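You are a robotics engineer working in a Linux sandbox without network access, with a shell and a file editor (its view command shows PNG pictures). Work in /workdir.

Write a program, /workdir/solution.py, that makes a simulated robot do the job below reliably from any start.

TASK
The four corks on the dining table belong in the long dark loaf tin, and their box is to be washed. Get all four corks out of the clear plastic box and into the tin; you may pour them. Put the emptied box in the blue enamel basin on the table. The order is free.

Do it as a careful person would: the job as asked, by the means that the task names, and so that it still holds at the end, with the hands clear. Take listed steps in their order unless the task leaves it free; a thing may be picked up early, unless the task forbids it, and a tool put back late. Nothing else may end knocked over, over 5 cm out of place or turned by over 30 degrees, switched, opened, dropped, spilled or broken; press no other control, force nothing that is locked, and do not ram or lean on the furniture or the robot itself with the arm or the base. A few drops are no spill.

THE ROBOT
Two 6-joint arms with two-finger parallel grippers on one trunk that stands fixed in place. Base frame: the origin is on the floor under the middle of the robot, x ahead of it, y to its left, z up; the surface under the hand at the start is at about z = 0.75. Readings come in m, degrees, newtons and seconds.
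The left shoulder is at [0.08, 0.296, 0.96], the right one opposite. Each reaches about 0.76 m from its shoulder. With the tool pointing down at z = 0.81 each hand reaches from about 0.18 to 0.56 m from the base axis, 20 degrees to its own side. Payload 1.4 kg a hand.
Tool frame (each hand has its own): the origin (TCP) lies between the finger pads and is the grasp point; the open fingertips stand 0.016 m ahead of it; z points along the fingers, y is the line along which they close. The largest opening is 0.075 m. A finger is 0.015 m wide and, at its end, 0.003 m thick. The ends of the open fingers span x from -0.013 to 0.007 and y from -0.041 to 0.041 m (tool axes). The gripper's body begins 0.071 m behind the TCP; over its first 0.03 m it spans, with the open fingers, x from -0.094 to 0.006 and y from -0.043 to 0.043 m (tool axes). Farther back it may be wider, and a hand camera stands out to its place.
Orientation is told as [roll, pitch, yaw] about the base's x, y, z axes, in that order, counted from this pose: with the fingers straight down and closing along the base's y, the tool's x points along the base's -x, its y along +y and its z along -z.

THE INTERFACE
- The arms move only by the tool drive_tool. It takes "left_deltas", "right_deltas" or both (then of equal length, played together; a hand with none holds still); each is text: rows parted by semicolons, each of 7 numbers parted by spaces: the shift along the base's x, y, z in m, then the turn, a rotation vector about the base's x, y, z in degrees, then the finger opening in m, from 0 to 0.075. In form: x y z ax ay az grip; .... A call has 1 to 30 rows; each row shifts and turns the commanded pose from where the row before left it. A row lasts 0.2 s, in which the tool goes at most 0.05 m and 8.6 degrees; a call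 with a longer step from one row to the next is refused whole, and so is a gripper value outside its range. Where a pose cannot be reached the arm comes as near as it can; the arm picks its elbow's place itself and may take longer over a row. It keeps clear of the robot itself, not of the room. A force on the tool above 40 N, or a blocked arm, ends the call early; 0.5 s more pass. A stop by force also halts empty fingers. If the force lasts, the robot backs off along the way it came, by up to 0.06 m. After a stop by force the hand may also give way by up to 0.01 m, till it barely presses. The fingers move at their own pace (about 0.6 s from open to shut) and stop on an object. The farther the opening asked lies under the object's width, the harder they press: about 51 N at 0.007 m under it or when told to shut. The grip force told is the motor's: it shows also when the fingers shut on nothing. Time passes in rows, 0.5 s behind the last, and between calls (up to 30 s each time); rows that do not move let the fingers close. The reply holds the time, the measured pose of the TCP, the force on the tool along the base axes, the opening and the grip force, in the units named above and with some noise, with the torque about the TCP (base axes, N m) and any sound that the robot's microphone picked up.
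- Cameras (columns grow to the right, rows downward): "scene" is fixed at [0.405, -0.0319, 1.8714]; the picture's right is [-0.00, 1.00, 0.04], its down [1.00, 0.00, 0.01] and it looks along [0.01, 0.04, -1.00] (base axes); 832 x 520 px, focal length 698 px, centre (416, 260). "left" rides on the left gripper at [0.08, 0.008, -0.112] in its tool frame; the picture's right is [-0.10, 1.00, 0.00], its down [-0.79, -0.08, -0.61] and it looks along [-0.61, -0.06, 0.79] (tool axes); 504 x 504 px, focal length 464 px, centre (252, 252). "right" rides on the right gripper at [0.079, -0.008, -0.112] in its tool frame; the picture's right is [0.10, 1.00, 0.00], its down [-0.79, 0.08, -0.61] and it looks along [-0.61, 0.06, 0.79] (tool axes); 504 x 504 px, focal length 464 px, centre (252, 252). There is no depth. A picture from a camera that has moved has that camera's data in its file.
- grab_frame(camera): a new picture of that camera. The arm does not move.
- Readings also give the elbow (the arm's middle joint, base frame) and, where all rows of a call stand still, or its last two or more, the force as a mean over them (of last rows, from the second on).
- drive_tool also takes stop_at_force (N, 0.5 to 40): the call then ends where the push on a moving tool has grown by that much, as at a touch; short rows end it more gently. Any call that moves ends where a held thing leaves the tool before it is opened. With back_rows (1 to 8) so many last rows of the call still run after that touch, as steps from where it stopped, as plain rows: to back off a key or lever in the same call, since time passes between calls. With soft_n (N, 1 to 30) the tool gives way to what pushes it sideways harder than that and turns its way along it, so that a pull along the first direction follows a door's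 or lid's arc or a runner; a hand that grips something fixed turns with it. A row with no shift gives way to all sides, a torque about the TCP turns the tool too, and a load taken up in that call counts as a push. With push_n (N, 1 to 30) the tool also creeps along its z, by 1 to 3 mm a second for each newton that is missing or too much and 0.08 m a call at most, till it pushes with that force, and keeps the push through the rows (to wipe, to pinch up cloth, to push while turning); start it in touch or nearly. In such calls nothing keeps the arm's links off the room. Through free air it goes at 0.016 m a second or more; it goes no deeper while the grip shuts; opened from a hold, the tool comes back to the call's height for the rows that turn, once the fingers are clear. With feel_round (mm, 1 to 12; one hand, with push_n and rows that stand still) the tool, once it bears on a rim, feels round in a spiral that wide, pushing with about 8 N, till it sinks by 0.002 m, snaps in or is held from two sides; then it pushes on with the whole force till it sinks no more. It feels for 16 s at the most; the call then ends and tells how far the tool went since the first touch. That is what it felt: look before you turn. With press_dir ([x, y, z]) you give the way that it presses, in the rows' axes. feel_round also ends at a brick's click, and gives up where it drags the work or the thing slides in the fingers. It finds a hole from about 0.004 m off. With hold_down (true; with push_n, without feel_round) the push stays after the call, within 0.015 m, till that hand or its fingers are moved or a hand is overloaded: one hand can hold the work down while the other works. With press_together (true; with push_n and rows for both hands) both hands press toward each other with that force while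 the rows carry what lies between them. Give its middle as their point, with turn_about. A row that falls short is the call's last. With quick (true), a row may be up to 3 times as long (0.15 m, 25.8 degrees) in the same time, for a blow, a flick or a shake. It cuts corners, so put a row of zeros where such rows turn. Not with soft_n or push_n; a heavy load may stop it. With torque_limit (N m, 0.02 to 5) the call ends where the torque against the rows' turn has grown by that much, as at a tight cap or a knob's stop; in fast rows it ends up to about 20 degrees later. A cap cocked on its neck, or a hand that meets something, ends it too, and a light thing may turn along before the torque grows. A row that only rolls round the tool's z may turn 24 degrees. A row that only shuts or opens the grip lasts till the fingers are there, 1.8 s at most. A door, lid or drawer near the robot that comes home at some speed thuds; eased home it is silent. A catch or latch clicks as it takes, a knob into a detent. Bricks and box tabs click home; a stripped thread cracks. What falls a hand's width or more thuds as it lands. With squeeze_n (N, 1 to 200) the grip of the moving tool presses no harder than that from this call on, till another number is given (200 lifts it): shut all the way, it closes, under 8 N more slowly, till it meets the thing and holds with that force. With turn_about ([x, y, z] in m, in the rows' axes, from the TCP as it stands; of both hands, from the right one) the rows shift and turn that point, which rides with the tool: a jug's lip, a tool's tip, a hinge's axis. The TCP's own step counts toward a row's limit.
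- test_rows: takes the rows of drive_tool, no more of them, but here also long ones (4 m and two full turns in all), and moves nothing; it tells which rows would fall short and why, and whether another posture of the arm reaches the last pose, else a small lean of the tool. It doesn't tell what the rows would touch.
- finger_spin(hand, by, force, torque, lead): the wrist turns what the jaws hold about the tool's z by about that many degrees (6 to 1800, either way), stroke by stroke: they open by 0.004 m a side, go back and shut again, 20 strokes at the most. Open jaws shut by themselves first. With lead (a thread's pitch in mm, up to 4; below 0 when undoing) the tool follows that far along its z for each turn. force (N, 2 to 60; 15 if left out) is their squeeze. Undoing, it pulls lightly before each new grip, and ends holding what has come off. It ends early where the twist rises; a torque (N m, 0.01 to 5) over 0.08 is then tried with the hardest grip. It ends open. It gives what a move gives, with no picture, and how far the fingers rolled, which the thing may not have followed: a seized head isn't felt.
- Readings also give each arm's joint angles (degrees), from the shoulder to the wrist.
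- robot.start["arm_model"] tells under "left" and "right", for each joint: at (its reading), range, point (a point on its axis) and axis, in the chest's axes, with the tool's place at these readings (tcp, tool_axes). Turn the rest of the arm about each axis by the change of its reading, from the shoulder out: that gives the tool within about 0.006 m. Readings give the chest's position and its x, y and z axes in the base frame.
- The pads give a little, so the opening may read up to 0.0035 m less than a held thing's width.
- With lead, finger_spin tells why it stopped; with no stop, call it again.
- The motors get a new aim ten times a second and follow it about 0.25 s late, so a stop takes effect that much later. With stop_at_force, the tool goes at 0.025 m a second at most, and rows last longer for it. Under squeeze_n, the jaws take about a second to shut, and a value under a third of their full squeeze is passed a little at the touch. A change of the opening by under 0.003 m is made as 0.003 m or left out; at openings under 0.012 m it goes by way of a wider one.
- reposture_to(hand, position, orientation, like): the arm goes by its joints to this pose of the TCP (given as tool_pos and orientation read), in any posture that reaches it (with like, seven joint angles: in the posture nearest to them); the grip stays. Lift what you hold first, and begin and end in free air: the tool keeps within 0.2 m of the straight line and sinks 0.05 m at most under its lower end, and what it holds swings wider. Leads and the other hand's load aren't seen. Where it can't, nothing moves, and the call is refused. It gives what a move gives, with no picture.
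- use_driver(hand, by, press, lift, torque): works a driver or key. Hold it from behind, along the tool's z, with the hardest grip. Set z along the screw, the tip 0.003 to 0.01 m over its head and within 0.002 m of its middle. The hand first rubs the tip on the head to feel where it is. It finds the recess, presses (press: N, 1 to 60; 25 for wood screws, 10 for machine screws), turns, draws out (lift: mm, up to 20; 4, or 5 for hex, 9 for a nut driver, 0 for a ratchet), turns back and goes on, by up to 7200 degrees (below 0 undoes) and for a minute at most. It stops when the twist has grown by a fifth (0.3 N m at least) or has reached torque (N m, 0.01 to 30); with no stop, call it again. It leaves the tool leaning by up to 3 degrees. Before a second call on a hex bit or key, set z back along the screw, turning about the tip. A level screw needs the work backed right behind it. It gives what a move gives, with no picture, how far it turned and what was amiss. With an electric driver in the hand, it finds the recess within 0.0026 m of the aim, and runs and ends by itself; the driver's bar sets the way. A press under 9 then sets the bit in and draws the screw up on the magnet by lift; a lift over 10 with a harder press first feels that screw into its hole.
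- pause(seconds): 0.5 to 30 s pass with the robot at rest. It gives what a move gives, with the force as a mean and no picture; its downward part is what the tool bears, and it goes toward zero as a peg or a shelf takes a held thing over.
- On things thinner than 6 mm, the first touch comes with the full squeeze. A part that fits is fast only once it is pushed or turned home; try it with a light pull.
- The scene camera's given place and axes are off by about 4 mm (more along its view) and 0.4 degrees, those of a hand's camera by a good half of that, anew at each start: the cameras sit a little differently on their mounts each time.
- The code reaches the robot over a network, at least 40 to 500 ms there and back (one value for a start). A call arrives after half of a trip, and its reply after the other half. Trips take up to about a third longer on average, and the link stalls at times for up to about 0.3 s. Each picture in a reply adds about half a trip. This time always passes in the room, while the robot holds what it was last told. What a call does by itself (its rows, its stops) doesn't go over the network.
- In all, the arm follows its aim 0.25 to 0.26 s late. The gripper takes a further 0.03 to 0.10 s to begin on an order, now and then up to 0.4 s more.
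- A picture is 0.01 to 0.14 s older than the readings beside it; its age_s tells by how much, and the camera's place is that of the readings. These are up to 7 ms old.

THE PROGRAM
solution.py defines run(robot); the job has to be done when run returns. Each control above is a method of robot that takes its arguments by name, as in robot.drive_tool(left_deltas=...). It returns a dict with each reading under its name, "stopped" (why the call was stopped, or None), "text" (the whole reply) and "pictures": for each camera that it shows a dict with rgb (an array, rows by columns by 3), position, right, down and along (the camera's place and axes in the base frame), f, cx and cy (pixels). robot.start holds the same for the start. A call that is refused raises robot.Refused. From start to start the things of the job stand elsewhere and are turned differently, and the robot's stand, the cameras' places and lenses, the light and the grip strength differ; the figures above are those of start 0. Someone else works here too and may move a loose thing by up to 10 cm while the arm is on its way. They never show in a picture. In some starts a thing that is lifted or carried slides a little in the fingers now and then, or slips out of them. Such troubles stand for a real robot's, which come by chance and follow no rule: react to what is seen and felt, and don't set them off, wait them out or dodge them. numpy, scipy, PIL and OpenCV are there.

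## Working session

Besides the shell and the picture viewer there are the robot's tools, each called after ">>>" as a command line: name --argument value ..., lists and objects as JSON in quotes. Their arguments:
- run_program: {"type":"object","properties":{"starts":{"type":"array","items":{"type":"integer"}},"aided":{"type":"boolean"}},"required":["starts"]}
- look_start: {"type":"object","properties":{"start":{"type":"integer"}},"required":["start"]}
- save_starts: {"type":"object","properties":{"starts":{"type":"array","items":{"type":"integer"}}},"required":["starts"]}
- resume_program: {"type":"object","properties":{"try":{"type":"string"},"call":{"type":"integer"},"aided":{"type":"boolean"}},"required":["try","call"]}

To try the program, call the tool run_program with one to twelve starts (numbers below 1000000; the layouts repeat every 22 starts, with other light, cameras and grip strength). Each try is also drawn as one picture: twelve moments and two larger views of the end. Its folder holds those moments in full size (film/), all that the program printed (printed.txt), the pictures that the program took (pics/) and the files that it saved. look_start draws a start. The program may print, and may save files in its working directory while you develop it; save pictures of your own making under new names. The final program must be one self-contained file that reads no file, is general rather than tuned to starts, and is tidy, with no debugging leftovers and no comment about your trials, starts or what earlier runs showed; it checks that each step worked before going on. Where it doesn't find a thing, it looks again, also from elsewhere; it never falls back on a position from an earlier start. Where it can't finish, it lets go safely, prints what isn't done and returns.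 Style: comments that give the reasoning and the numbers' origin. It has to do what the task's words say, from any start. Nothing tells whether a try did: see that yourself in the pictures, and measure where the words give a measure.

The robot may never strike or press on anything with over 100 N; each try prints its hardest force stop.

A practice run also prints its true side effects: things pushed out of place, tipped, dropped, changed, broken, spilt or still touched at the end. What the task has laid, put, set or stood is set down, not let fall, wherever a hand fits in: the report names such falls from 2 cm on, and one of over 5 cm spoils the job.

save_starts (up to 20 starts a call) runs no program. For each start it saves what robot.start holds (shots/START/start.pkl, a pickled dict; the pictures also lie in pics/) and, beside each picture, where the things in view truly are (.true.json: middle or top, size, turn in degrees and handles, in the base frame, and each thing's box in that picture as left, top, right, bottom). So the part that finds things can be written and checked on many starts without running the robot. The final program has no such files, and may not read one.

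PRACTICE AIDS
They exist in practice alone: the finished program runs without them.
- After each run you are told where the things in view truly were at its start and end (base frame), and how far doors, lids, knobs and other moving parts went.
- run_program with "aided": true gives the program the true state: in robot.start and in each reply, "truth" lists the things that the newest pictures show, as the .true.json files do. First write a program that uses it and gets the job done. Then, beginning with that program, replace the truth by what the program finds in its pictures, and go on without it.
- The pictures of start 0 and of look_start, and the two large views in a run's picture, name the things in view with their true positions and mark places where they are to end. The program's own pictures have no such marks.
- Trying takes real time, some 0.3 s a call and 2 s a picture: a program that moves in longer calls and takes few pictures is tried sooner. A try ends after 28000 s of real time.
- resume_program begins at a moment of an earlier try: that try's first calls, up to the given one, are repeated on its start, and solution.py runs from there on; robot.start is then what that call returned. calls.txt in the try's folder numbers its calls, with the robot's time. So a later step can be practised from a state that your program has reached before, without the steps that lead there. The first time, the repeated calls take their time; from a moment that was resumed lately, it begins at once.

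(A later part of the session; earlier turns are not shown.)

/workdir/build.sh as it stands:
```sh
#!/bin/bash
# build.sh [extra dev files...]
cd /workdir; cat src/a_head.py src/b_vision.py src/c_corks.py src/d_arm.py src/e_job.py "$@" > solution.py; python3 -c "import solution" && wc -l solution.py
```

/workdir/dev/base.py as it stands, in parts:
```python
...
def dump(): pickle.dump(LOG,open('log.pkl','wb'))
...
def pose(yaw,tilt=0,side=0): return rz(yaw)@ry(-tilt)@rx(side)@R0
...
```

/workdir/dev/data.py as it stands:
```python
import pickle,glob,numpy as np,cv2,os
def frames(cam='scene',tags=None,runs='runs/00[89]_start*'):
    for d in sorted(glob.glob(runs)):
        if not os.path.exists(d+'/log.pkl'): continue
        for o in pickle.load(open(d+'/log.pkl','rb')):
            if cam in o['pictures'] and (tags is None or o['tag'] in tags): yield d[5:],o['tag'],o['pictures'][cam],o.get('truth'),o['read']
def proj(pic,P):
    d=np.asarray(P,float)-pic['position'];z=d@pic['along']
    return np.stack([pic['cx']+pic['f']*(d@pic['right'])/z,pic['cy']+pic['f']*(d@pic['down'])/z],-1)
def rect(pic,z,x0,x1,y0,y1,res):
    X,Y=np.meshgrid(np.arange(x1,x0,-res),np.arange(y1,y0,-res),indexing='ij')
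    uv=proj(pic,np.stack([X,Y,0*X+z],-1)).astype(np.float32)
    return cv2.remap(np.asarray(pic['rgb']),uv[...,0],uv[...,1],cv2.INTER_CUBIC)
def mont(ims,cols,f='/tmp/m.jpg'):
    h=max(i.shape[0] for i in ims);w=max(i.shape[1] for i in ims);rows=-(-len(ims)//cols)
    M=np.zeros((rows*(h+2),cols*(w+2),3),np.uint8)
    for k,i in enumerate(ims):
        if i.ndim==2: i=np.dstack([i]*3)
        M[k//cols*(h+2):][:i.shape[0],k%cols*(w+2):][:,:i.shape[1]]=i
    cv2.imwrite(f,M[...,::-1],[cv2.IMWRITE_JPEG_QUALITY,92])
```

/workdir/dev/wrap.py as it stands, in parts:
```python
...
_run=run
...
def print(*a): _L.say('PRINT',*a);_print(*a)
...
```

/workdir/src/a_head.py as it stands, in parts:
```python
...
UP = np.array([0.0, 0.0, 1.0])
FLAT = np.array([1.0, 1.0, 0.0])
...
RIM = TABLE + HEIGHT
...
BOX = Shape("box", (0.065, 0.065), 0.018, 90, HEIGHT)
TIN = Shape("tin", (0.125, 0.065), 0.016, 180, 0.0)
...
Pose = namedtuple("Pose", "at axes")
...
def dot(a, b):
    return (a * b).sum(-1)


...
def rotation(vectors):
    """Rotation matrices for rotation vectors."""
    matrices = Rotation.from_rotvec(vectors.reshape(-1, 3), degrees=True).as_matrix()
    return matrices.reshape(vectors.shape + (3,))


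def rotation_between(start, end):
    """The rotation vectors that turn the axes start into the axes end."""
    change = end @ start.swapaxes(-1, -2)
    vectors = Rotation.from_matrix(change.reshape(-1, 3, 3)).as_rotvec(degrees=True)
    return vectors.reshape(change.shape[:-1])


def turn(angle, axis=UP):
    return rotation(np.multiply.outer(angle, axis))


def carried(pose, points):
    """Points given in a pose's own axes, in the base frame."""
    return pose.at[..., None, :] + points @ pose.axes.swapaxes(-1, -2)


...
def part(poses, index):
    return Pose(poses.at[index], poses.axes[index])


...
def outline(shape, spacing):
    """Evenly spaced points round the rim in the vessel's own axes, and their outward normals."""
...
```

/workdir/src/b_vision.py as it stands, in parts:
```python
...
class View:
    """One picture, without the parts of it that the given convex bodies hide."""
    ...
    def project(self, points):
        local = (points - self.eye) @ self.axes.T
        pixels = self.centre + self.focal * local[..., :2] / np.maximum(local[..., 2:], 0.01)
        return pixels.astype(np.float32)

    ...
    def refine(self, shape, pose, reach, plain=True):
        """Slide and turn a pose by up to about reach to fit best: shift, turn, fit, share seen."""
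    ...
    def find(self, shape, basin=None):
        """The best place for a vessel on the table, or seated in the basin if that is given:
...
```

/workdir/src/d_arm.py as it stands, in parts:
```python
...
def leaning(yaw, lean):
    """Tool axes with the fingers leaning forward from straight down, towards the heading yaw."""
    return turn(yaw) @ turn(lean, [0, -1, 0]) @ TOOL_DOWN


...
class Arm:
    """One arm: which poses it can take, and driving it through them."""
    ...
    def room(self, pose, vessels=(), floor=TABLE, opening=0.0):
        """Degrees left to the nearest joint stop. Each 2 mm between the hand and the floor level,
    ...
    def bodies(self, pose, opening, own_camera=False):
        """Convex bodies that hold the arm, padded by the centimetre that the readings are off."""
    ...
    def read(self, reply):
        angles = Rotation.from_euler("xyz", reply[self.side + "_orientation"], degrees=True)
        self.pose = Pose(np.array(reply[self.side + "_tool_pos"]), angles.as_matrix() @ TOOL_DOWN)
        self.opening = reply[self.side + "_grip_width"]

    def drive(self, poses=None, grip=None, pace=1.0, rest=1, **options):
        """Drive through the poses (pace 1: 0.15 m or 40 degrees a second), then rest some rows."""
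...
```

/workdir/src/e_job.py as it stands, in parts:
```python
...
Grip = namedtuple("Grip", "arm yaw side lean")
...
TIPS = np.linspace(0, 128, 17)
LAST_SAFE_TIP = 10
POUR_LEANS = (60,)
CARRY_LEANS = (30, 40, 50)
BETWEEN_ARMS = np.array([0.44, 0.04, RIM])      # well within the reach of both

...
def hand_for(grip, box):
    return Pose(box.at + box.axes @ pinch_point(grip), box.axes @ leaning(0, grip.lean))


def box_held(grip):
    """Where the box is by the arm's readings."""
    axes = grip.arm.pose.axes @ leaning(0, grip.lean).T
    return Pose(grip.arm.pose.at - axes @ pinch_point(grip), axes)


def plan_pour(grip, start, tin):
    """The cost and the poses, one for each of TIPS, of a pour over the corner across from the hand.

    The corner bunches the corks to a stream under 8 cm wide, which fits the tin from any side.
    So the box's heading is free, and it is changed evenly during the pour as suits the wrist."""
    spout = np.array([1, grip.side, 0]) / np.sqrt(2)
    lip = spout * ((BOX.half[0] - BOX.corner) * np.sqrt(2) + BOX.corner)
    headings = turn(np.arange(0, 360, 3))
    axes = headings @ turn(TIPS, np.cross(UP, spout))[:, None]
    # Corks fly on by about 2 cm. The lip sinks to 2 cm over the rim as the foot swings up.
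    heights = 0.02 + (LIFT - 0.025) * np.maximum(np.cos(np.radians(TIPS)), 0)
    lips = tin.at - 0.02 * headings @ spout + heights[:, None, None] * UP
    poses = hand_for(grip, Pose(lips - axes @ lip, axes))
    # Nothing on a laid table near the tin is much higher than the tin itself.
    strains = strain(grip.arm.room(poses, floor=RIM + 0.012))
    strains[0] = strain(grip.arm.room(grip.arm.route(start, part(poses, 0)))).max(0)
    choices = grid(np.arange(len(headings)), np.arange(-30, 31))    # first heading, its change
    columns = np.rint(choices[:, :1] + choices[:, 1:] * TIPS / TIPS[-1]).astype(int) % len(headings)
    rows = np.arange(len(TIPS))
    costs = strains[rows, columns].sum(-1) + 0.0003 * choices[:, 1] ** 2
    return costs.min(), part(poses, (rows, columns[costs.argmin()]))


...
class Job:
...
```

View /workdir/runs/010_start106/film.png

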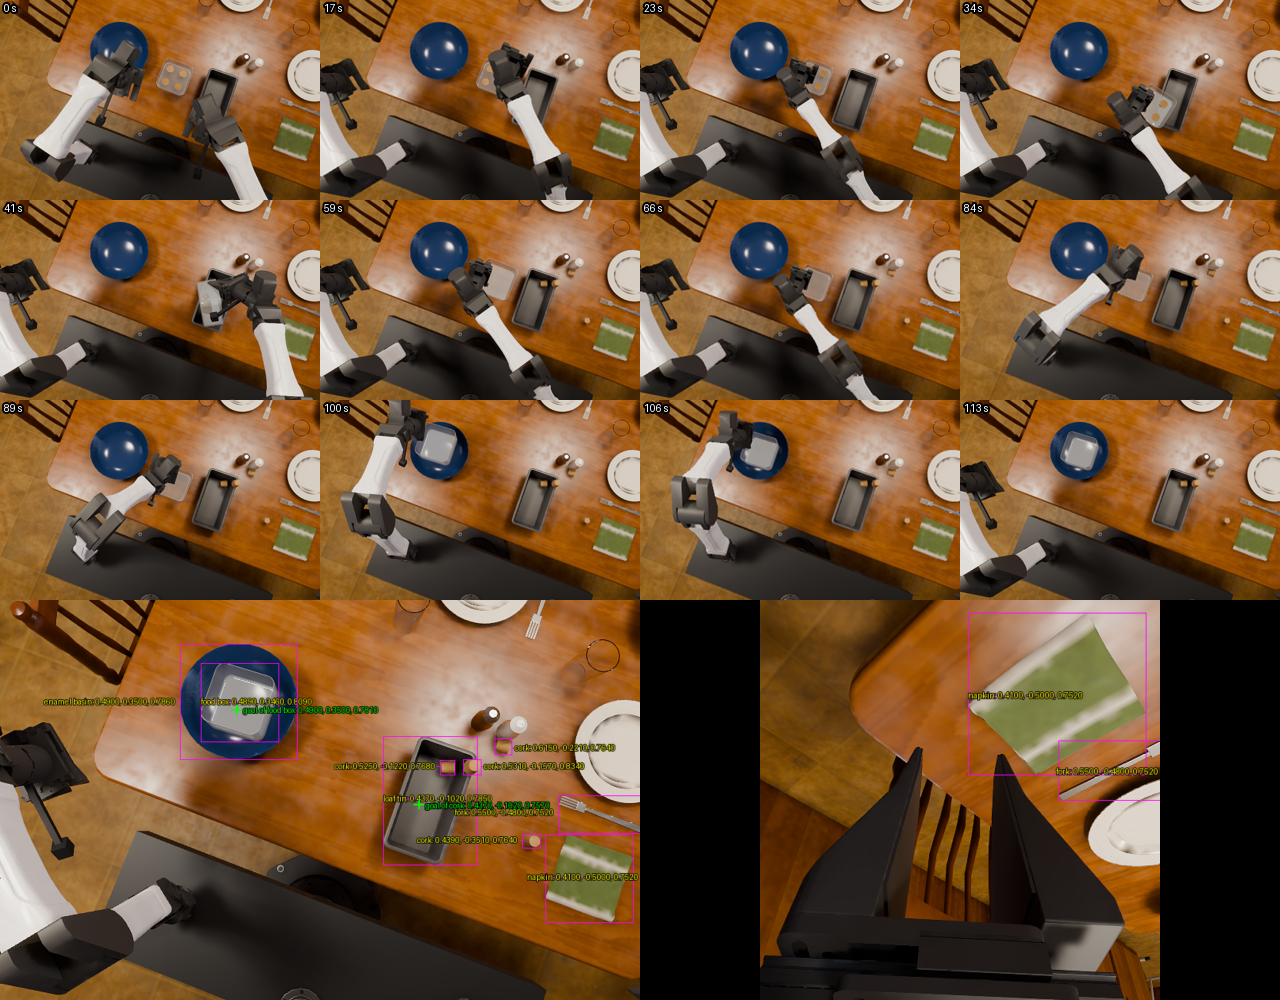

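```bash
cd /workdir; python3 - <<'EOF'
import pickle,glob,numpy as np
out=[]
for d in sorted(glob.glob('runs/00[89]_start*')):
    TR=pickle.load(open(d+'/tr.pkl','rb'))
    dt=[b[4]['time']-a[4]['time'] for a,b in zip(TR,TR[1:]) if b[0]=='grip']
    out.append((round(min(dt)-1.1,2),d[14:]))
print(sorted(out))
EOF
cat > dev/scan2.py <<'EOF'
import sys,pickle;sys.path[:0]=['dev','.']
exec(''.join(open('src/%s.py'%n).read() for n in('a_head','b_vision','c_corks','d_arm','e_job')))
class Rb: start=pickle.load(open('shots/3/start.pkl','rb'))
a=Arm(Rb,'right');H=np.arange(0,360,5.)
for lean in(45,60,70):
  for dl in(0,15,25,35,45,65,90,135,180):
    s='lean %d dl %3d'%(lean,dl)
    for side in(1,-1):
        g=Grip(a,0,side,lean);sp=turn(side*dl)[:,0];lip=np.array([.047*np.sign(round(sp[0],3)),.047*np.sign(round(sp[1],3)),0])+.018*sp
        ok=np.ones(len(H),bool)
        for th in(112,120,128):
            ax=turn(H)@turn(th,np.cross(UP,sp));P=hand_for(g,Pose(np.array([.44,-.3,.84])-.03*turn(H)@sp-ax@lip,ax));ok&=a.room(P,floor=RIM+.012)>4
        s+=' | '+''.join('#' if o else '.' for o in np.roll(ok,side*dl//5+36)[::2])
    print(s)
EOF
python3 dev/scan2.py
```

```text
[(-0.0, '0'), (-0.0, '1'), (0.0, '108'), (-0.0, '1301'), (0.0, '7'), (0.1, '109'), (0.1, '11'), (0.1, '12'), (0.1, '4'), (0.1, '6'), (0.2, '10'), (0.2, '103'), (0.2, '105'), (0.2, '2'), (0.2, '9'), (0.3, '101'), (0.3, '102'), (0.3, '106'), (0.3, '107'), (0.3, '118'), (0.3, '1200'), (0.4, '104'), (0.4, '5'), (0.5, '3')]
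lean 45 dl   0 | .................................... | ....................................
lean 45 dl  15 | .................................... | ....................................
lean 45 dl  25 | .................................... | ....................................
lean 45 dl  35 | .................................... | ....................................
lean 45 dl  45 | .................................... | ....................................
lean 45 dl  65 | .................................... | ....................................
lean 45 dl  90 | .................................... | ....................................
lean 45 dl 135 | .................................... | ....................................
lean 45 dl 180 | .................................... | ....................................
lean 60 dl   0 | .................................... | ....................................
lean 60 dl  15 | .................................... | ....................................
lean 60 dl  25 | .....##....................###...... | .......###....................##....
lean 60 dl  35 | .....#....................###....... | ........###....................#....
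lean 60 dl  45 | ..........................##........ | .........##.........................
lean 60 dl  65 | .................................... | ....................................
lean 60 dl  90 | .................................... | ....................................
lean 60 dl 135 | .................................... | ....................................
lean 60 dl 180 | .................................... | ....................................
lean 70 dl   0 | ......####..................###..... | ......###..................####.....
lean 70 dl  15 | ......###..................####..... | ......####..................###.....
lean 70 dl  25 | .....##...................####...... | .......####...................##....
lean 70 dl  35 | ....##...................####....... | .......#####...................#....
lean 70 dl  45 | ........................#####....... | ........#####.......................
lean 70 dl  65 | .........................#.......... | ...........#........................
lean 70 dl  90 | .................................... | ....................................
lean 70 dl 135 | .................................... | ....................................
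lean 70 dl 180 | .................................... | ....................................
```

```bash
cd /workdir; python3 - <<'EOF'
s=open('src/e_job.py').read()
s=s.replace("""    spout = np.array([1, grip.side, 0]) / np.sqrt(2)
    lip = spout * ((BOX.half[0] - BOX.corner) * np.sqrt(2) + BOX.corner)
""","""    spout = turn(grip.side * SPOUT)[:, 0]
    lip = (BOX.half[0] - BOX.corner) * np.sign(spout) + BOX.corner * spout
""").replace("LAST_SAFE_TIP = 10\n","LAST_SAFE_TIP = 10\nSPOUT = 25\nFLIGHT = 0.035\n").replace("tin.at - 0.02 * headings @ spout","tin.at - FLIGHT * headings @ spout")
open('src/e_job.py','w').write(s)
EOF
cat > dev/flight.py <<'EOF'

class _End(BaseException): pass
def _tip(self,grip,path):
    arm=grip.arm;arm.drive(part(path,slice(1,12)),rest=2);S=[]
    try:
        for i in range(11,16):
            for f in(.25,.5,.75,1):
                a,b=part(path,i),part(path,i+1)
                arm.drive(Pose(a.at+f*(b.at-a.at),rotation(f*rotation_between(a.axes,b.axes))@a.axes),rest=0)
                prev=None;box=box_held(grip).axes
                for k in range(40):
                    o=_L.last if k==0 else _L.r.test_rows(right_deltas='0 0 0 0 0 0 0')
                    cs=np.array([t['centre'] for t in o.get('truth',[]) if t['name']=='cork']);bc=[t['centre'] for t in o.get('truth',[]) if t['name']=='food box']
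                    S.append((TIPS[i]+8*f,k,o.get('time'),cs,bc,box,grip.side,SPOUT))
                    if not len(cs) or (prev is not None and prev.shape==cs.shape and abs(prev-cs).max()<0.0005): break
                    prev=cs
            if len(cs) and cs[:,2].max()<0.81: break
    finally: _pk.dump(S,open('fl.pkl','wb'))
    raise _End
Job.tip=_tip
def devrun(r):
    try: _run(r)
    except _End: pass
EOF
./build.sh dev/wrap.py dev/flight.py
```

```text
853 solution.py
```

>>> run_program --starts '[108]' --aided true

```text
start 108: the program ran to its end; ended at 55 s after 66 calls; force stops 0; side effects: food box is still touched; picture: runs/011_start108/film.png
truly, at the start (base frame, m): cork middle [0.5, 0.01, 0.768], turned 90.0 degrees; loaf tin middle [0.399, -0.183, 0.785], turned 91.0 degrees; cork middle [0.5, 0.07, 0.768], turned 90.0 degrees; cork middle [0.44, 0.01, 0.768], turned 90.0 degrees; cork middle [0.44, 0.07, 0.768], turned 90.0 degrees; food box middle [0.47, 0.04, 0.785], turned 90.0 degrees; enamel basin middle [0.49, 0.3, 0.786], turned 90.0 degrees
truly, at the end (base frame, m): cork middle [0.423, -0.12, 0.768], turned -59.0 degrees; loaf tin middle [0.399, -0.183, 0.785], turned 91.0 degrees; cork middle [0.397, -0.091, 0.768], turned 96.0 degrees; cork middle [0.368, -0.095, 0.768], turned -14.0 degrees; cork middle [0.375, -0.139, 0.768], turned -88.0 degrees; food box middle [0.412, -0.191, 0.915], turned -33.0 degrees; enamel basin middle [0.49, 0.3, 0.786], turned 90.0 degrees; pepper shaker middle [0.65, -0.21, 0.792], turned 90.0 degrees; salt shaker middle [0.65, -0.27, 0.792], turned 90.0 degrees; tumbler middle [0.81, 0.03, 0.808], turned 90.0 degrees; fork middle [0.55, -0.53, 0.752], turned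 90.0 degrees; napkin middle [0.41, -0.55, 0.752], its own corners [[0.486, -0.627, 0.751], [0.487, -0.62, 0.752], [0.481, -0.622, 0.753], [0.48, -0.623, 0.754]], 26% lying open; tumbler middle [0.83, -0.37, 0.808], turned 90.0 degrees
```

```bash
cd /workdir; python3 - <<'EOF'
import pickle,glob,numpy as np
S=pickle.load(open(sorted(glob.glob('runs/*108/fl.pkl'))[-1],'rb'))
print(len(S))
for s in S[-32:]: print(s[:3],(s[3]*1000).round().astype(int).tolist())
EOF
```

```text
50
(np.float64(104.0), 0, 44.6) [[425, -241, 882], [452, -237, 883], [393, -248, 885], [409, -250, 860]]
(np.float64(104.0), 1, None) [[425, -241, 882], [452, -237, 883], [393, -247, 885], [409, -250, 860]]
(np.float64(104.0), 2, None) [[425, -241, 882], [452, -237, 883], [393, -247, 885], [409, -250, 860]]
(np.float64(106.0), 0, 45.5) [[425, -239, 882], [453, -235, 884], [393, -246, 886], [409, -249, 861]]
(np.float64(106.0), 1, None) [[425, -239, 882], [453, -235, 884], [393, -246, 886], [409, -249, 861]]
(np.float64(108.0), 0, 46.4) [[424, -238, 884], [451, -234, 885], [392, -244, 887], [408, -248, 862]]
(np.float64(108.0), 1, None) [[424, -238, 884], [451, -234, 885], [392, -244, 887], [408, -248, 862]]
(np.float64(110.0), 0, 47.2) [[424, -236, 885], [451, -232, 886], [392, -242, 888], [408, -247, 863]]
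(np.float64(110.0), 1, None) [[424, -236, 885], [451, -232, 886], [392, -242, 888], [408, -247, 863]]
(np.float64(112.0), 0, 48.1) [[424, -234, 885], [451, -230, 887], [391, -240, 888], [408, -245, 864]]
(np.float64(112.0), 1, None) [[424, -234, 885], [451, -230, 887], [391, -240, 888], [408, -245, 864]]
(np.float64(114.0), 0, 48.9) [[424, -233, 885], [451, -229, 886], [391, -239, 887], [408, -245, 864]]
(np.float64(114.0), 1, None) [[424, -233, 885], [451, -229, 886], [391, -239, 887], [408, -245, 864]]
(np.float64(116.0), 0, 49.7) [[423, -232, 885], [450, -228, 887], [391, -238, 888], [408, -245, 865]]
(np.float64(116.0), 1, None) [[423, -232, 885], [450, -228, 887], [391, -238, 888], [408, -245, 865]]
(np.float64(118.0), 0, 50.6) [[422, -228, 884], [449, -225, 886], [389, -233, 884], [407, -242, 864]]
(np.float64(118.0), 1, None) [[422, -228, 884], [449, -225, 886], [389, -233, 884], [407, -242, 864]]
(np.float64(120.0), 0, 51.5) [[422, -228, 885], [449, -224, 887], [389, -233, 886], [407, -242, 866]]
(np.float64(120.0), 1, None) [[422, -228, 886], [449, -225, 888], [389, -233, 886], [407, -242, 866]]
(np.float64(120.0), 2, None) [[422, -228, 886], [449, -225, 888], [389, -233, 886], [407, -242, 866]]
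(np.float64(122.0), 0, 52.4) [[421, -227, 885], [448, -223, 887], [388, -232, 885], [406, -242, 866]]
(np.float64(122.0), 1, None) [[421, -227, 885], [448, -223, 887], [388, -232, 885], [406, -242, 866]]
(np.float64(124.0), 0, 53.3) [[419, -225, 885], [446, -222, 887], [386, -230, 885], [404, -241, 866]]
(np.float64(124.0), 1, None) [[419, -225, 885], [446, -222, 887], [386, -230, 885], [404, -241, 866]]
(np.float64(126.0), 0, 54.2) [[427, -137, 776], [399, -90, 771], [370, -95, 773], [377, -145, 775]]
(np.float64(126.0), 1, None) [[429, -128, 774], [397, -90, 768], [368, -92, 771], [373, -141, 775]]
(np.float64(126.0), 2, None) [[424, -122, 770], [397, -90, 768], [368, -95, 768], [374, -136, 771]]
(np.float64(126.0), 3, None) [[423, -120, 768], [397, -91, 768], [368, -95, 768], [374, -138, 770]]
(np.float64(126.0), 4, None) [[423, -120, 768], [397, -91, 768], [368, -95, 768], [375, -139, 768]]
(np.float64(126.0), 5, None) [[423, -120, 768], [397, -91, 768], [368, -95, 768], [375, -139, 768]]
(np.float64(128.0), 0, 55.3) [[423, -120, 768], [397, -91, 768], [368, -95, 768], [375, -139, 768]]
(np.float64(128.0), 1, None) [[423, -120, 768], [397, -91, 768], [368, -95, 768], [375, -139, 768]]
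```

```bash
cd /workdir; cat > dev/t8.py <<'EOF'
import pickle,sys,time
sys.path[:0]=['dev','.']
exec(''.join(open('src/%s.py'%n).read() for n in('a_head','b_vision','c_corks','d_arm','e_job')))
from data import frames,mont
class Rb: start=pickle.load(open('shots/3/start.pkl','rb'))
a=Arm(Rb,'right');ims=[];E=[]
for d,tag,pic,tr,rd in frames(tags=['survey',sys.argv[1]]):
    T={t['name']:np.array(t['centre']) for t in tr}
    if tag=='survey': bias=View(pic,[]).find(TIN).at-T['loaf tin'];continue
    a.read(rd);ax=a.pose.axes@leaning(0,52).T;side=np.sign((T['food box']-a.pose.at)@ax[:,1]);P=Pose(a.pose.at-ax@[0,-side*.064,-.012],ax)
    v=View(pic,a.bodies(a.pose,0.002));sh,tw,fit,seen=v.refine(BOX,P,0.024,plain=False)
    true=T['food box']+0.035*ax[:,2]+bias*FLAT-P.at;E.append([*(true*1000),*((sh-true)[:2]*1000),fit,seen])
    print(d[9:].ljust(5),'true',(true*1000).round(),'resid',((sh-true)[:2]*1000).round(),'tw %.0f fit %.2f seen %.2f'%(tw,fit,seen))
    u=np.maximum(v.project(P.at).astype(int)-75,0);im=pic['rgb'].copy();im[v.hidden]=im[v.hidden]*0.8+[0,0,50];im=cv2.resize(im[u[1]:u[1]+150,u[0]:u[0]+150],None,fx=1.7,fy=1.7,interpolation=cv2.INTER_CUBIC)
    Q=Pose(P.at+sh,turn(tw)@ax);rim,N=outline(BOX,0.012);p=carried(Q,rim);N=N@Q.axes.T;p=p-(dot(v.eye-p,N)>0)[:,None]*0.07*Q.axes[:,2]
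    for q in (v.project(p)-u+.5)*1.7: cv2.circle(im,tuple(q.astype(int)),1,(0,255,0),-1)
    cv2.putText(im,d[9:],(2,12),0,0.45,(255,255,0));ims.append(im)
mont(ims,6);print(np.sqrt((np.array(E)**2).mean(0)).round(1))
EOF
python3 dev/t8.py overtin | tail -1; python3 dev/t8.py tilted
```

```text
[5.1 8.3 5.7 4.1 4.9 0.8 0.6]
0     true [-2.  1. -9.] resid [0. 0.] tw 4 fit 0.48 seen 0.64
1     true [6. 3. 9.] resid [-1. -2.] tw -2 fit 0.66 seen 0.55
10    true [-10.  13. -10.] resid [ 8. -1.] tw 4 fit 0.78 seen 0.50
11    true [ 1.  2. -5.] resid [16.  8.] tw 0 fit 0.36 seen 0.59
12    true [ -4.   1. -14.] resid [2. 6.] tw 10 fit 0.64 seen 0.32
2     true [ 14. -10.   6.] resid [-11.  15.] tw 3 fit 0.21 seen 0.76
3     true [-2. -5. -7.] resid [ 3. -1.] tw 2 fit 0.81 seen 0.53
4     true [7. 8. 3.] resid [15. -9.] tw -15 fit 0.10 seen 0.04
5     true [-9. -5. -2.] resid [ 1. -2.] tw -6 fit 0.42 seen 0.15
6     true [ 2.  3. -4.] resid [ 16. -33.] tw -4 fit 0.20 seen 0.40
7     true [-7.  2.  3.] resid [ 16. -11.] tw 10 fit 0.44 seen 0.26
9     true [-0. -4.  3.] resid [ 0. -1.] tw 2 fit 0.60 seen 0.50
101   true [ 4.  2. -7.] resid [ 11. -12.] tw 16 fit 0.24 seen 0.53
102   true [-3. -7.  2.] resid [ 12. -12.] tw 14 fit 0.23 seen 0.53
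103   true [2. 6. 0.] resid [-35. -25.] tw 10 fit 0.37 seen 0.51
104   true [-5. -6. -0.] resid [-1. -2.] tw 2 fit 0.70 seen 0.50
105   true [ -2.  -6. -11.] resid [2. 3.] tw 2 fit 0.73 seen 0.50
106   true [  7. -14.   4.] resid [-10.   1.] tw -14 fit 0.30 seen 0.73
107   true [-5.  9.  5.] resid [5. 3.] tw -0 fit 0.49 seen 0.19
108   true [-1. 12. -9.] resid [ 15. -11.] tw 16 fit 0.25 seen 0.54
109   true [-7. -9. -1.] resid [-0.  1.] tw 0 fit 0.52 seen 0.51
118   true [-3.  9. -9.] resid [1. 3.] tw -0 fit 0.30 seen 0.10
1200  true [  7.  11. -17.] resid [3. 5.] tw -3 fit 0.74 seen 0.42
1301  true [-2. -0. -7.] resid [ 27. -28.] tw 3 fit 0.28 seen 0.42
[ 5.7  7.2  7.4 12.6 12.   0.5  0.5]
```

View /tmp/m.jpg

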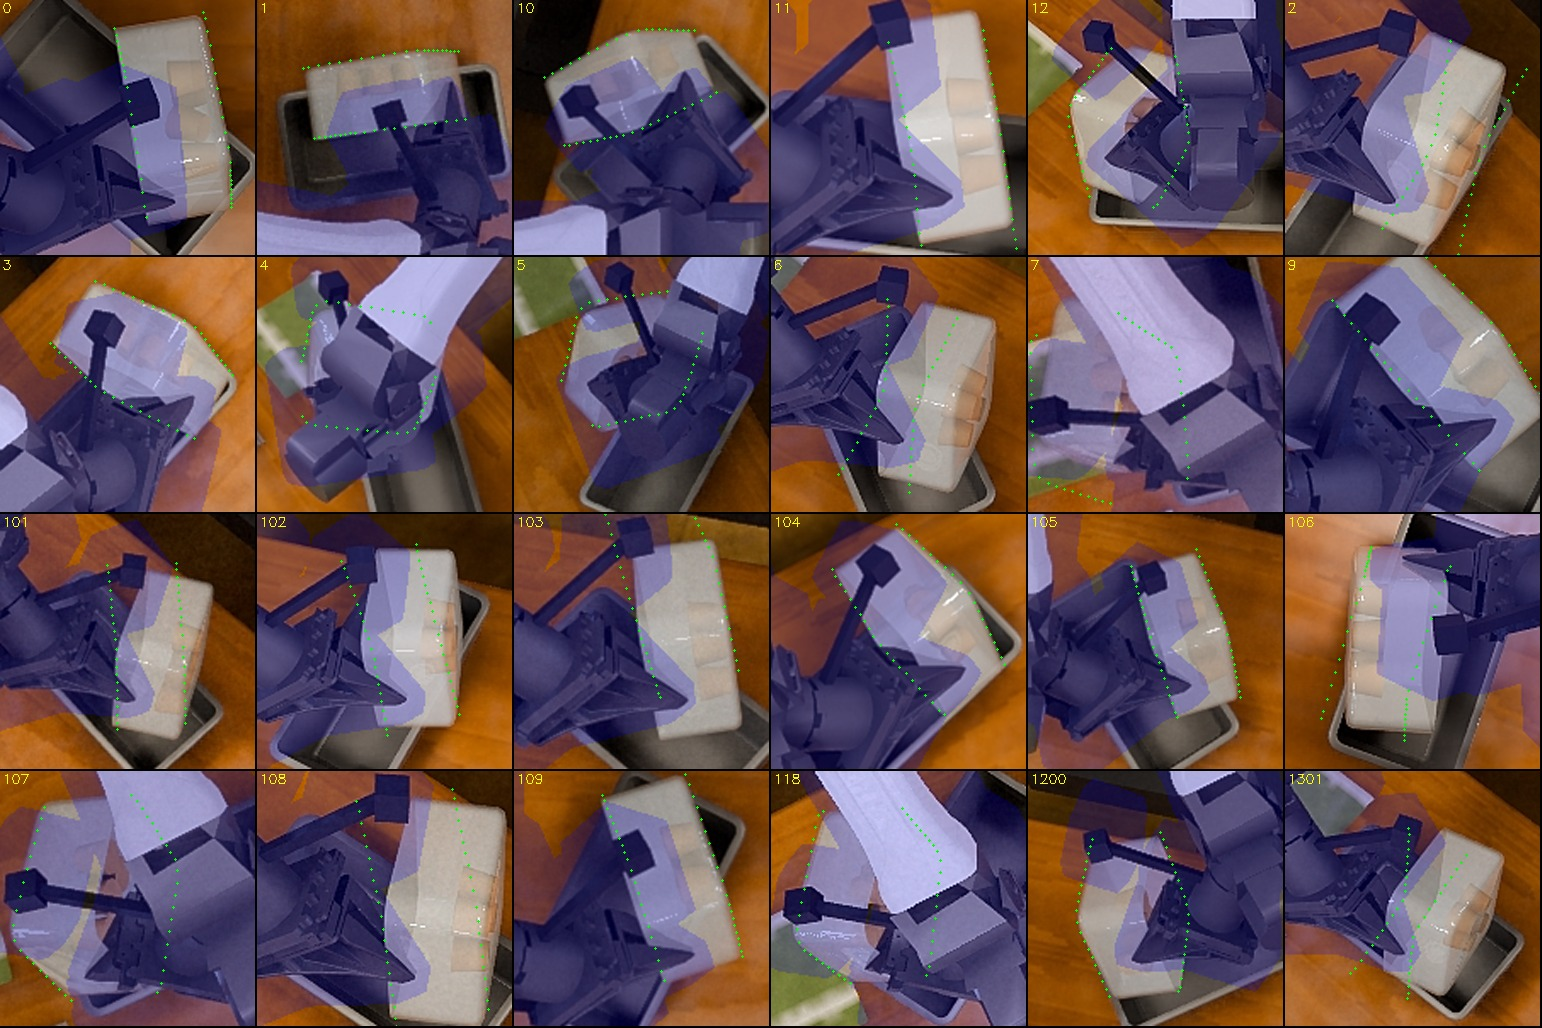

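```bash
cd /workdir && cat build.sh && cat src/a_head.py src/b_vision.py src/c_corks.py
```

```text
#!/bin/bash
# build.sh [extra dev files...]
cd /workdir; cat src/a_head.py src/b_vision.py src/c_corks.py src/d_arm.py src/e_job.py "$@" > solution.py; python3 -c "import solution" && wc -l solution.py
"""Pour the four corks from the clear box into the loaf tin, then stand the box in the basin.

The box leaves no room for a finger between a cork and its wall, so one hand pinches a wall
and pours over a corner. Tin and basin are each in reach of one arm only, so the box is stood
on the table in between and taken up by the other hand. Every step begins with a fresh survey
of the table, which is also the check on the step before.

Lengths are in metres and angles in degrees, in the base frame unless said otherwise.
"""
from collections import namedtuple

import cv2
import numpy as np
from scipy.spatial import KDTree
from scipy.spatial.transform import Rotation

UP = np.array([0.0, 0.0, 1.0])
FLAT = np.array([1.0, 1.0, 0.0])
TABLE = 0.75
HEIGHT = 0.07                   # box, tin and basin are all this high
RIM = TABLE + HEIGHT
BASIN_SEAT = 0.024              # the box's corners meet the bowl this far above the table
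CORKS = 4
CORK_RADIUS, CORK_HEIGHT = 0.016, 0.028

# A vessel seen from above is a rounded rectangle: half its sides, its corner radius, the turn
# after which it looks the same, and how much of its wall shows (tin and basin overhang theirs).
Shape = namedtuple("Shape", "name half corner symmetry wall")
BOX = Shape("box", (0.065, 0.065), 0.018, 90, HEIGHT)
TIN = Shape("tin", (0.125, 0.065), 0.016, 180, 0.0)
BASIN = Shape("basin", (0.124, 0.124), 0.124, 1, 0.0)
# Where a vessel stands: the middle of its rim, its turn, and how well the picture fits that.
Place = namedtuple("Place", "shape at yaw fit")
# A position and a set of axes (as columns), or equally shaped stacks of them.
Pose = namedtuple("Pose", "at axes")


class Setback(Exception):
    """A step did not work; it may be tried again after a new survey."""


class Stuck(Exception):
    """The job cannot go on."""


# ---------------------------------------------------------------------------- geometry

def norm(vectors):
    return np.linalg.norm(vectors, axis=-1)


def dot(a, b):
    return (a * b).sum(-1)


def wrap(angle, period=360):
    return (angle + period / 2) % period - period / 2


def grid(*values):
    """All combinations of the given values, one a row."""
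    return np.stack(np.meshgrid(*values, indexing="ij"), -1).reshape(-1, len(values))


def rotation(vectors):
    """Rotation matrices for rotation vectors."""
    matrices = Rotation.from_rotvec(vectors.reshape(-1, 3), degrees=True).as_matrix()
    return matrices.reshape(vectors.shape + (3,))


def rotation_between(start, end):
    """The rotation vectors that turn the axes start into the axes end."""
    change = end @ start.swapaxes(-1, -2)
    vectors = Rotation.from_matrix(change.reshape(-1, 3, 3)).as_rotvec(degrees=True)
    return vectors.reshape(change.shape[:-1])


def turn(angle, axis=UP):
    return rotation(np.multiply.outer(angle, axis))


def carried(pose, points):
    """Points given in a pose's own axes, in the base frame."""
    return pose.at[..., None, :] + points @ pose.axes.swapaxes(-1, -2)


def shifted(pose, shift):
    return Pose(pose.at + shift, pose.axes)


def part(poses, index):
    return Pose(poses.at[index], poses.axes[index])


def outside_by(place, points):
    """How far points lie outside a vessel's outline, seen from above (below 0: inside)."""
    over = np.abs((points - place.at) @ turn(place.yaw))[..., :2] - place.shape.half
    over += place.shape.corner
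    return norm(np.maximum(over, 0)) + np.minimum(over.max(-1), 0) - place.shape.corner


def outline(shape, spacing):
    """Evenly spaced points round the rim in the vessel's own axes, and their outward normals."""
    normals = turn(np.arange(0.5, 361))[..., 0]
    centres = np.sign(normals) * ([*shape.half, 0] - shape.corner * FLAT)
    points = centres + shape.corner * normals
    along = np.r_[0, norm(np.diff(points, axis=0)).cumsum()]
    wanted = np.linspace(0, along[-1], round(along[-1] / spacing), endpoint=False)
    return [np.stack([np.interp(wanted, along, column) for column in rows.T], -1)
            for rows in (points, normals)]


def box_hull(pose, margin):
    """The corners of a block round the box, whose rim has the given pose."""
    half = BOX.half[0] + margin
    return carried(pose, grid([-half, half], [-half, half], [-HEIGHT - margin, margin]))


# ---------------------------------------------------------------------------- seeing

# The part of the table that the arms can work on.
X_RANGE, Y_RANGE = (0.16, 0.76), (-0.62, 0.62)
# A vessel in plain view fits by 0.8 to 1, an outline that shares only two sides with it by 0.6.
GOOD_FIT = 0.65
WOOD_RED = 165                  # pictures are scaled until the table's red has this level


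class View:
    """One picture, without the parts of it that the given convex bodies hide."""

    def __init__(self, picture, bodies):
        self.eye = np.array(picture["position"])
        self.axes = np.array([picture["right"], picture["down"], picture["along"]])
        self.focal, self.centre = picture["f"], np.array([picture["cx"], picture["cy"]])
        self.rgb = np.array(picture["rgb"], np.float32)
        red, green, blue = self.rgb.transpose(2, 0, 1)
        wood = (red > 2 * blue) & (red > 1.3 * green) & (red > 60)
        if wood.any():
            self.rgb *= WOOD_RED / np.median(red[wood])
        self.hidden = self.cover(bodies)
        self.cue_cache = {}

    def project(self, points):
        local = (points - self.eye) @ self.axes.T
        pixels = self.centre + self.focal * local[..., :2] / np.maximum(local[..., 2:], 0.01)
        return pixels.astype(np.float32)

    def cover(self, bodies):
        """The pixels in which convex bodies, each given by its corners, appear."""
        mask = np.zeros(self.rgb.shape[:2], np.uint8)
        for corners in bodies:
            cv2.fillConvexPoly(mask, cv2.convexHull(self.project(corners).astype(np.int32)), 1)
        return mask > 0

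    def colours(self, blur):
        """The picture smoothed over this length on the table; NaN where it is hidden."""
        pixels = blur * self.focal * abs(self.axes[2, 2]) / (self.eye[2] - RIM)
        smooth = cv2.GaussianBlur(self.rgb, (0, 0), max(0.5, pixels))
        smooth[self.hidden] = np.nan
        return smooth

    def sample(self, image, points):
        """An image's values where a table of points appears; NaN outside the picture."""
        return cv2.remap(image, self.project(points), None, cv2.INTER_LINEAR,
                         borderValue=(np.nan,) * 4)

    def cues(self, shape, blur):
        """Two images: one that steps up by 1 or more into the vessel, and its likely inside."""
        if (shape, blur) not in self.cue_cache:
            red, green, blue = self.colours(blur).transpose(2, 0, 1)
            # Warmth is 0.8 for the wood, 0.3 where it glares, 0.1 for grey and -0.6 for enamel.
            warmth = (red - blue) / (red + blue + 10)
            if shape is BOX:        # clear plastic adds a white veil, which shows most in blue
                step = np.log(blue + 40) / 0.12
                inside = (red > 115) & (red > green + 4) & (warmth < 0.5)
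            elif shape is TIN:
                step = -np.log(np.maximum(warmth, 0.05) + 0.15) / 0.25
                inside = (red < 125) & (np.abs(warmth - 0.1) < 0.3)
            else:
                step = np.clip(-warmth, -0.1, 0.4) / 0.15
                inside = warmth < 0
            self.cue_cache[shape, blur] = step, np.where(np.isnan(red), red, inside)
        return self.cue_cache[shape, blur]

    def fit(self, shape, poses, gap, plain=True):
        """For each pose of the rim, how well the picture shows the vessel there (up to 1), and
        the share of its outline in view. The picture is read this gap inside and outside the
        outline. Only a vessel that stands plain on the table has its inside colour checked."""
        step, inside = self.cues(shape, gap / 3)
        rim, normals = outline(shape, 2.5 * gap)
        points = carried(poses, rim)
        normals = normals @ poses.axes.swapaxes(-1, -2)
        # A wall that faces the camera shows down to its foot, which then is the outline.
        facing = dot(self.eye - points, normals) > 0
        points = points - facing[..., None] * shape.wall * poses.axes[..., None, :, 2]
        # tanh keeps one harsh edge from outvoting the rest of the outline.
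        edges = np.tanh(self.sample(step, points - gap * normals)
                        - self.sample(step, points + gap * normals))
        seen = np.isfinite(edges).mean(-1)
        # What is hidden counts a quarter against a pose, so a mere scrap of outline cannot win.
        fit = np.nan_to_num(edges).mean(-1) / (0.75 * seen + 0.25)
        if plain:
            votes = self.sample(inside, carried(poses, 0.6 * rim[::2] - HEIGHT / 2 * UP))
            share = (np.nansum(votes, -1) + 0.5) / (np.isfinite(votes).sum(-1) + 1)
            fit *= np.minimum(1, share / 0.6)       # corks and glints may take the rest
        return fit, seen

    def refine(self, shape, pose, reach, plain=True):
        """Slide and turn a pose by up to about reach to fit best: shift, turn, fit, share seen."""
        best = np.zeros(3)
        for size, gap in ((reach / 3, 0.005), (0.002, 0.003), (0.001, 0.0025)):
            steps = np.arange(-3, 4) * size
            # 1 mm at the rim of these vessels is about half a degree.
            trials = best + grid(steps, steps, 500 * steps if shape.symmetry > 1 else [0])
            poses = Pose(pose.at + trials * FLAT, turn(trials[:, 2]) @ pose.axes)
            fit, seen = self.fit(shape, poses, gap, plain)
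            index = fit.argmax()
            best = trials[index]
        return best * FLAT, best[2], fit[index], seen[index]

    def find(self, shape, basin=None):
        """The best place for a vessel on the table, or seated in the basin if that is given:
        a coarse search, and then its best few results refined."""
        spots = grid(np.arange(*X_RANGE, 0.01), np.arange(*Y_RANGE, 0.01), [RIM])
        plain = basin is None
        if not plain:
            spots = spots[norm(spots - basin.at) < 0.045] + BASIN_SEAT * UP
        yaws = np.arange(0.0, shape.symmetry, 10)
        fits = np.array([self.fit(shape, Pose(spots, turn(yaw)), 0.009, plain)[0] for yaw in yaws])
        places = []
        for _ in range(6):
            row, column = np.unravel_index(fits.argmax(), fits.shape)
            at, yaw = spots[column], yaws[row]
            fits[:, norm(spots - at) < 0.025] = -1
            shift, twist, fit, _ = self.refine(shape, Pose(at, turn(yaw)), 0.012, plain)
            places.append(Place(shape, at + shift, yaw + twist, fit))
        return max(places, key=lambda place: place.fit)

    def corks_in(self, place):
        """How many corks show in a vessel."""
        steps = np.arange(-0.14, 0.14, 0.002)
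        points = (place.at + grid(steps, steps, [CORK_HEIGHT - HEIGHT])).reshape(len(steps), -1, 3)
        red, green, blue = self.sample(self.colours(0.001), points).transpose(2, 0, 1)
        tan = (green - blue > 35) & (green > 110) & (outside_by(place, points) < -0.015)
        return round(tan.sum() * 0.002 ** 2 / (np.pi * CORK_RADIUS ** 2))

    def strays(self, places):
        return []

    def bare_round(self, spots, ignored):
        """How far the table is bare round each spot: the distance to the nearest sharp edge, be it
        a thing's or the table's own. Grain, glare and shadows change by under 30 levels in 6 mm."""
        xs, ys = np.arange(*X_RANGE, 0.003), np.arange(*Y_RANGE, 0.003)
        points = grid(xs, ys, [TABLE]).reshape(len(xs), len(ys), 3)
        top = np.nan_to_num(self.sample(self.colours(0.002), points))
        sharp = cv2.morphologyEx(top, cv2.MORPH_GRADIENT, np.ones((3, 3))).max(-1) > 30
        excused = self.sample(self.cover(ignored).astype(np.float32), points) > 0
        edges = points[(sharp | (top[..., 0] == 0)) & ~excused]
        return KDTree(edges * FLAT).query(spots * FLAT)[0]
```

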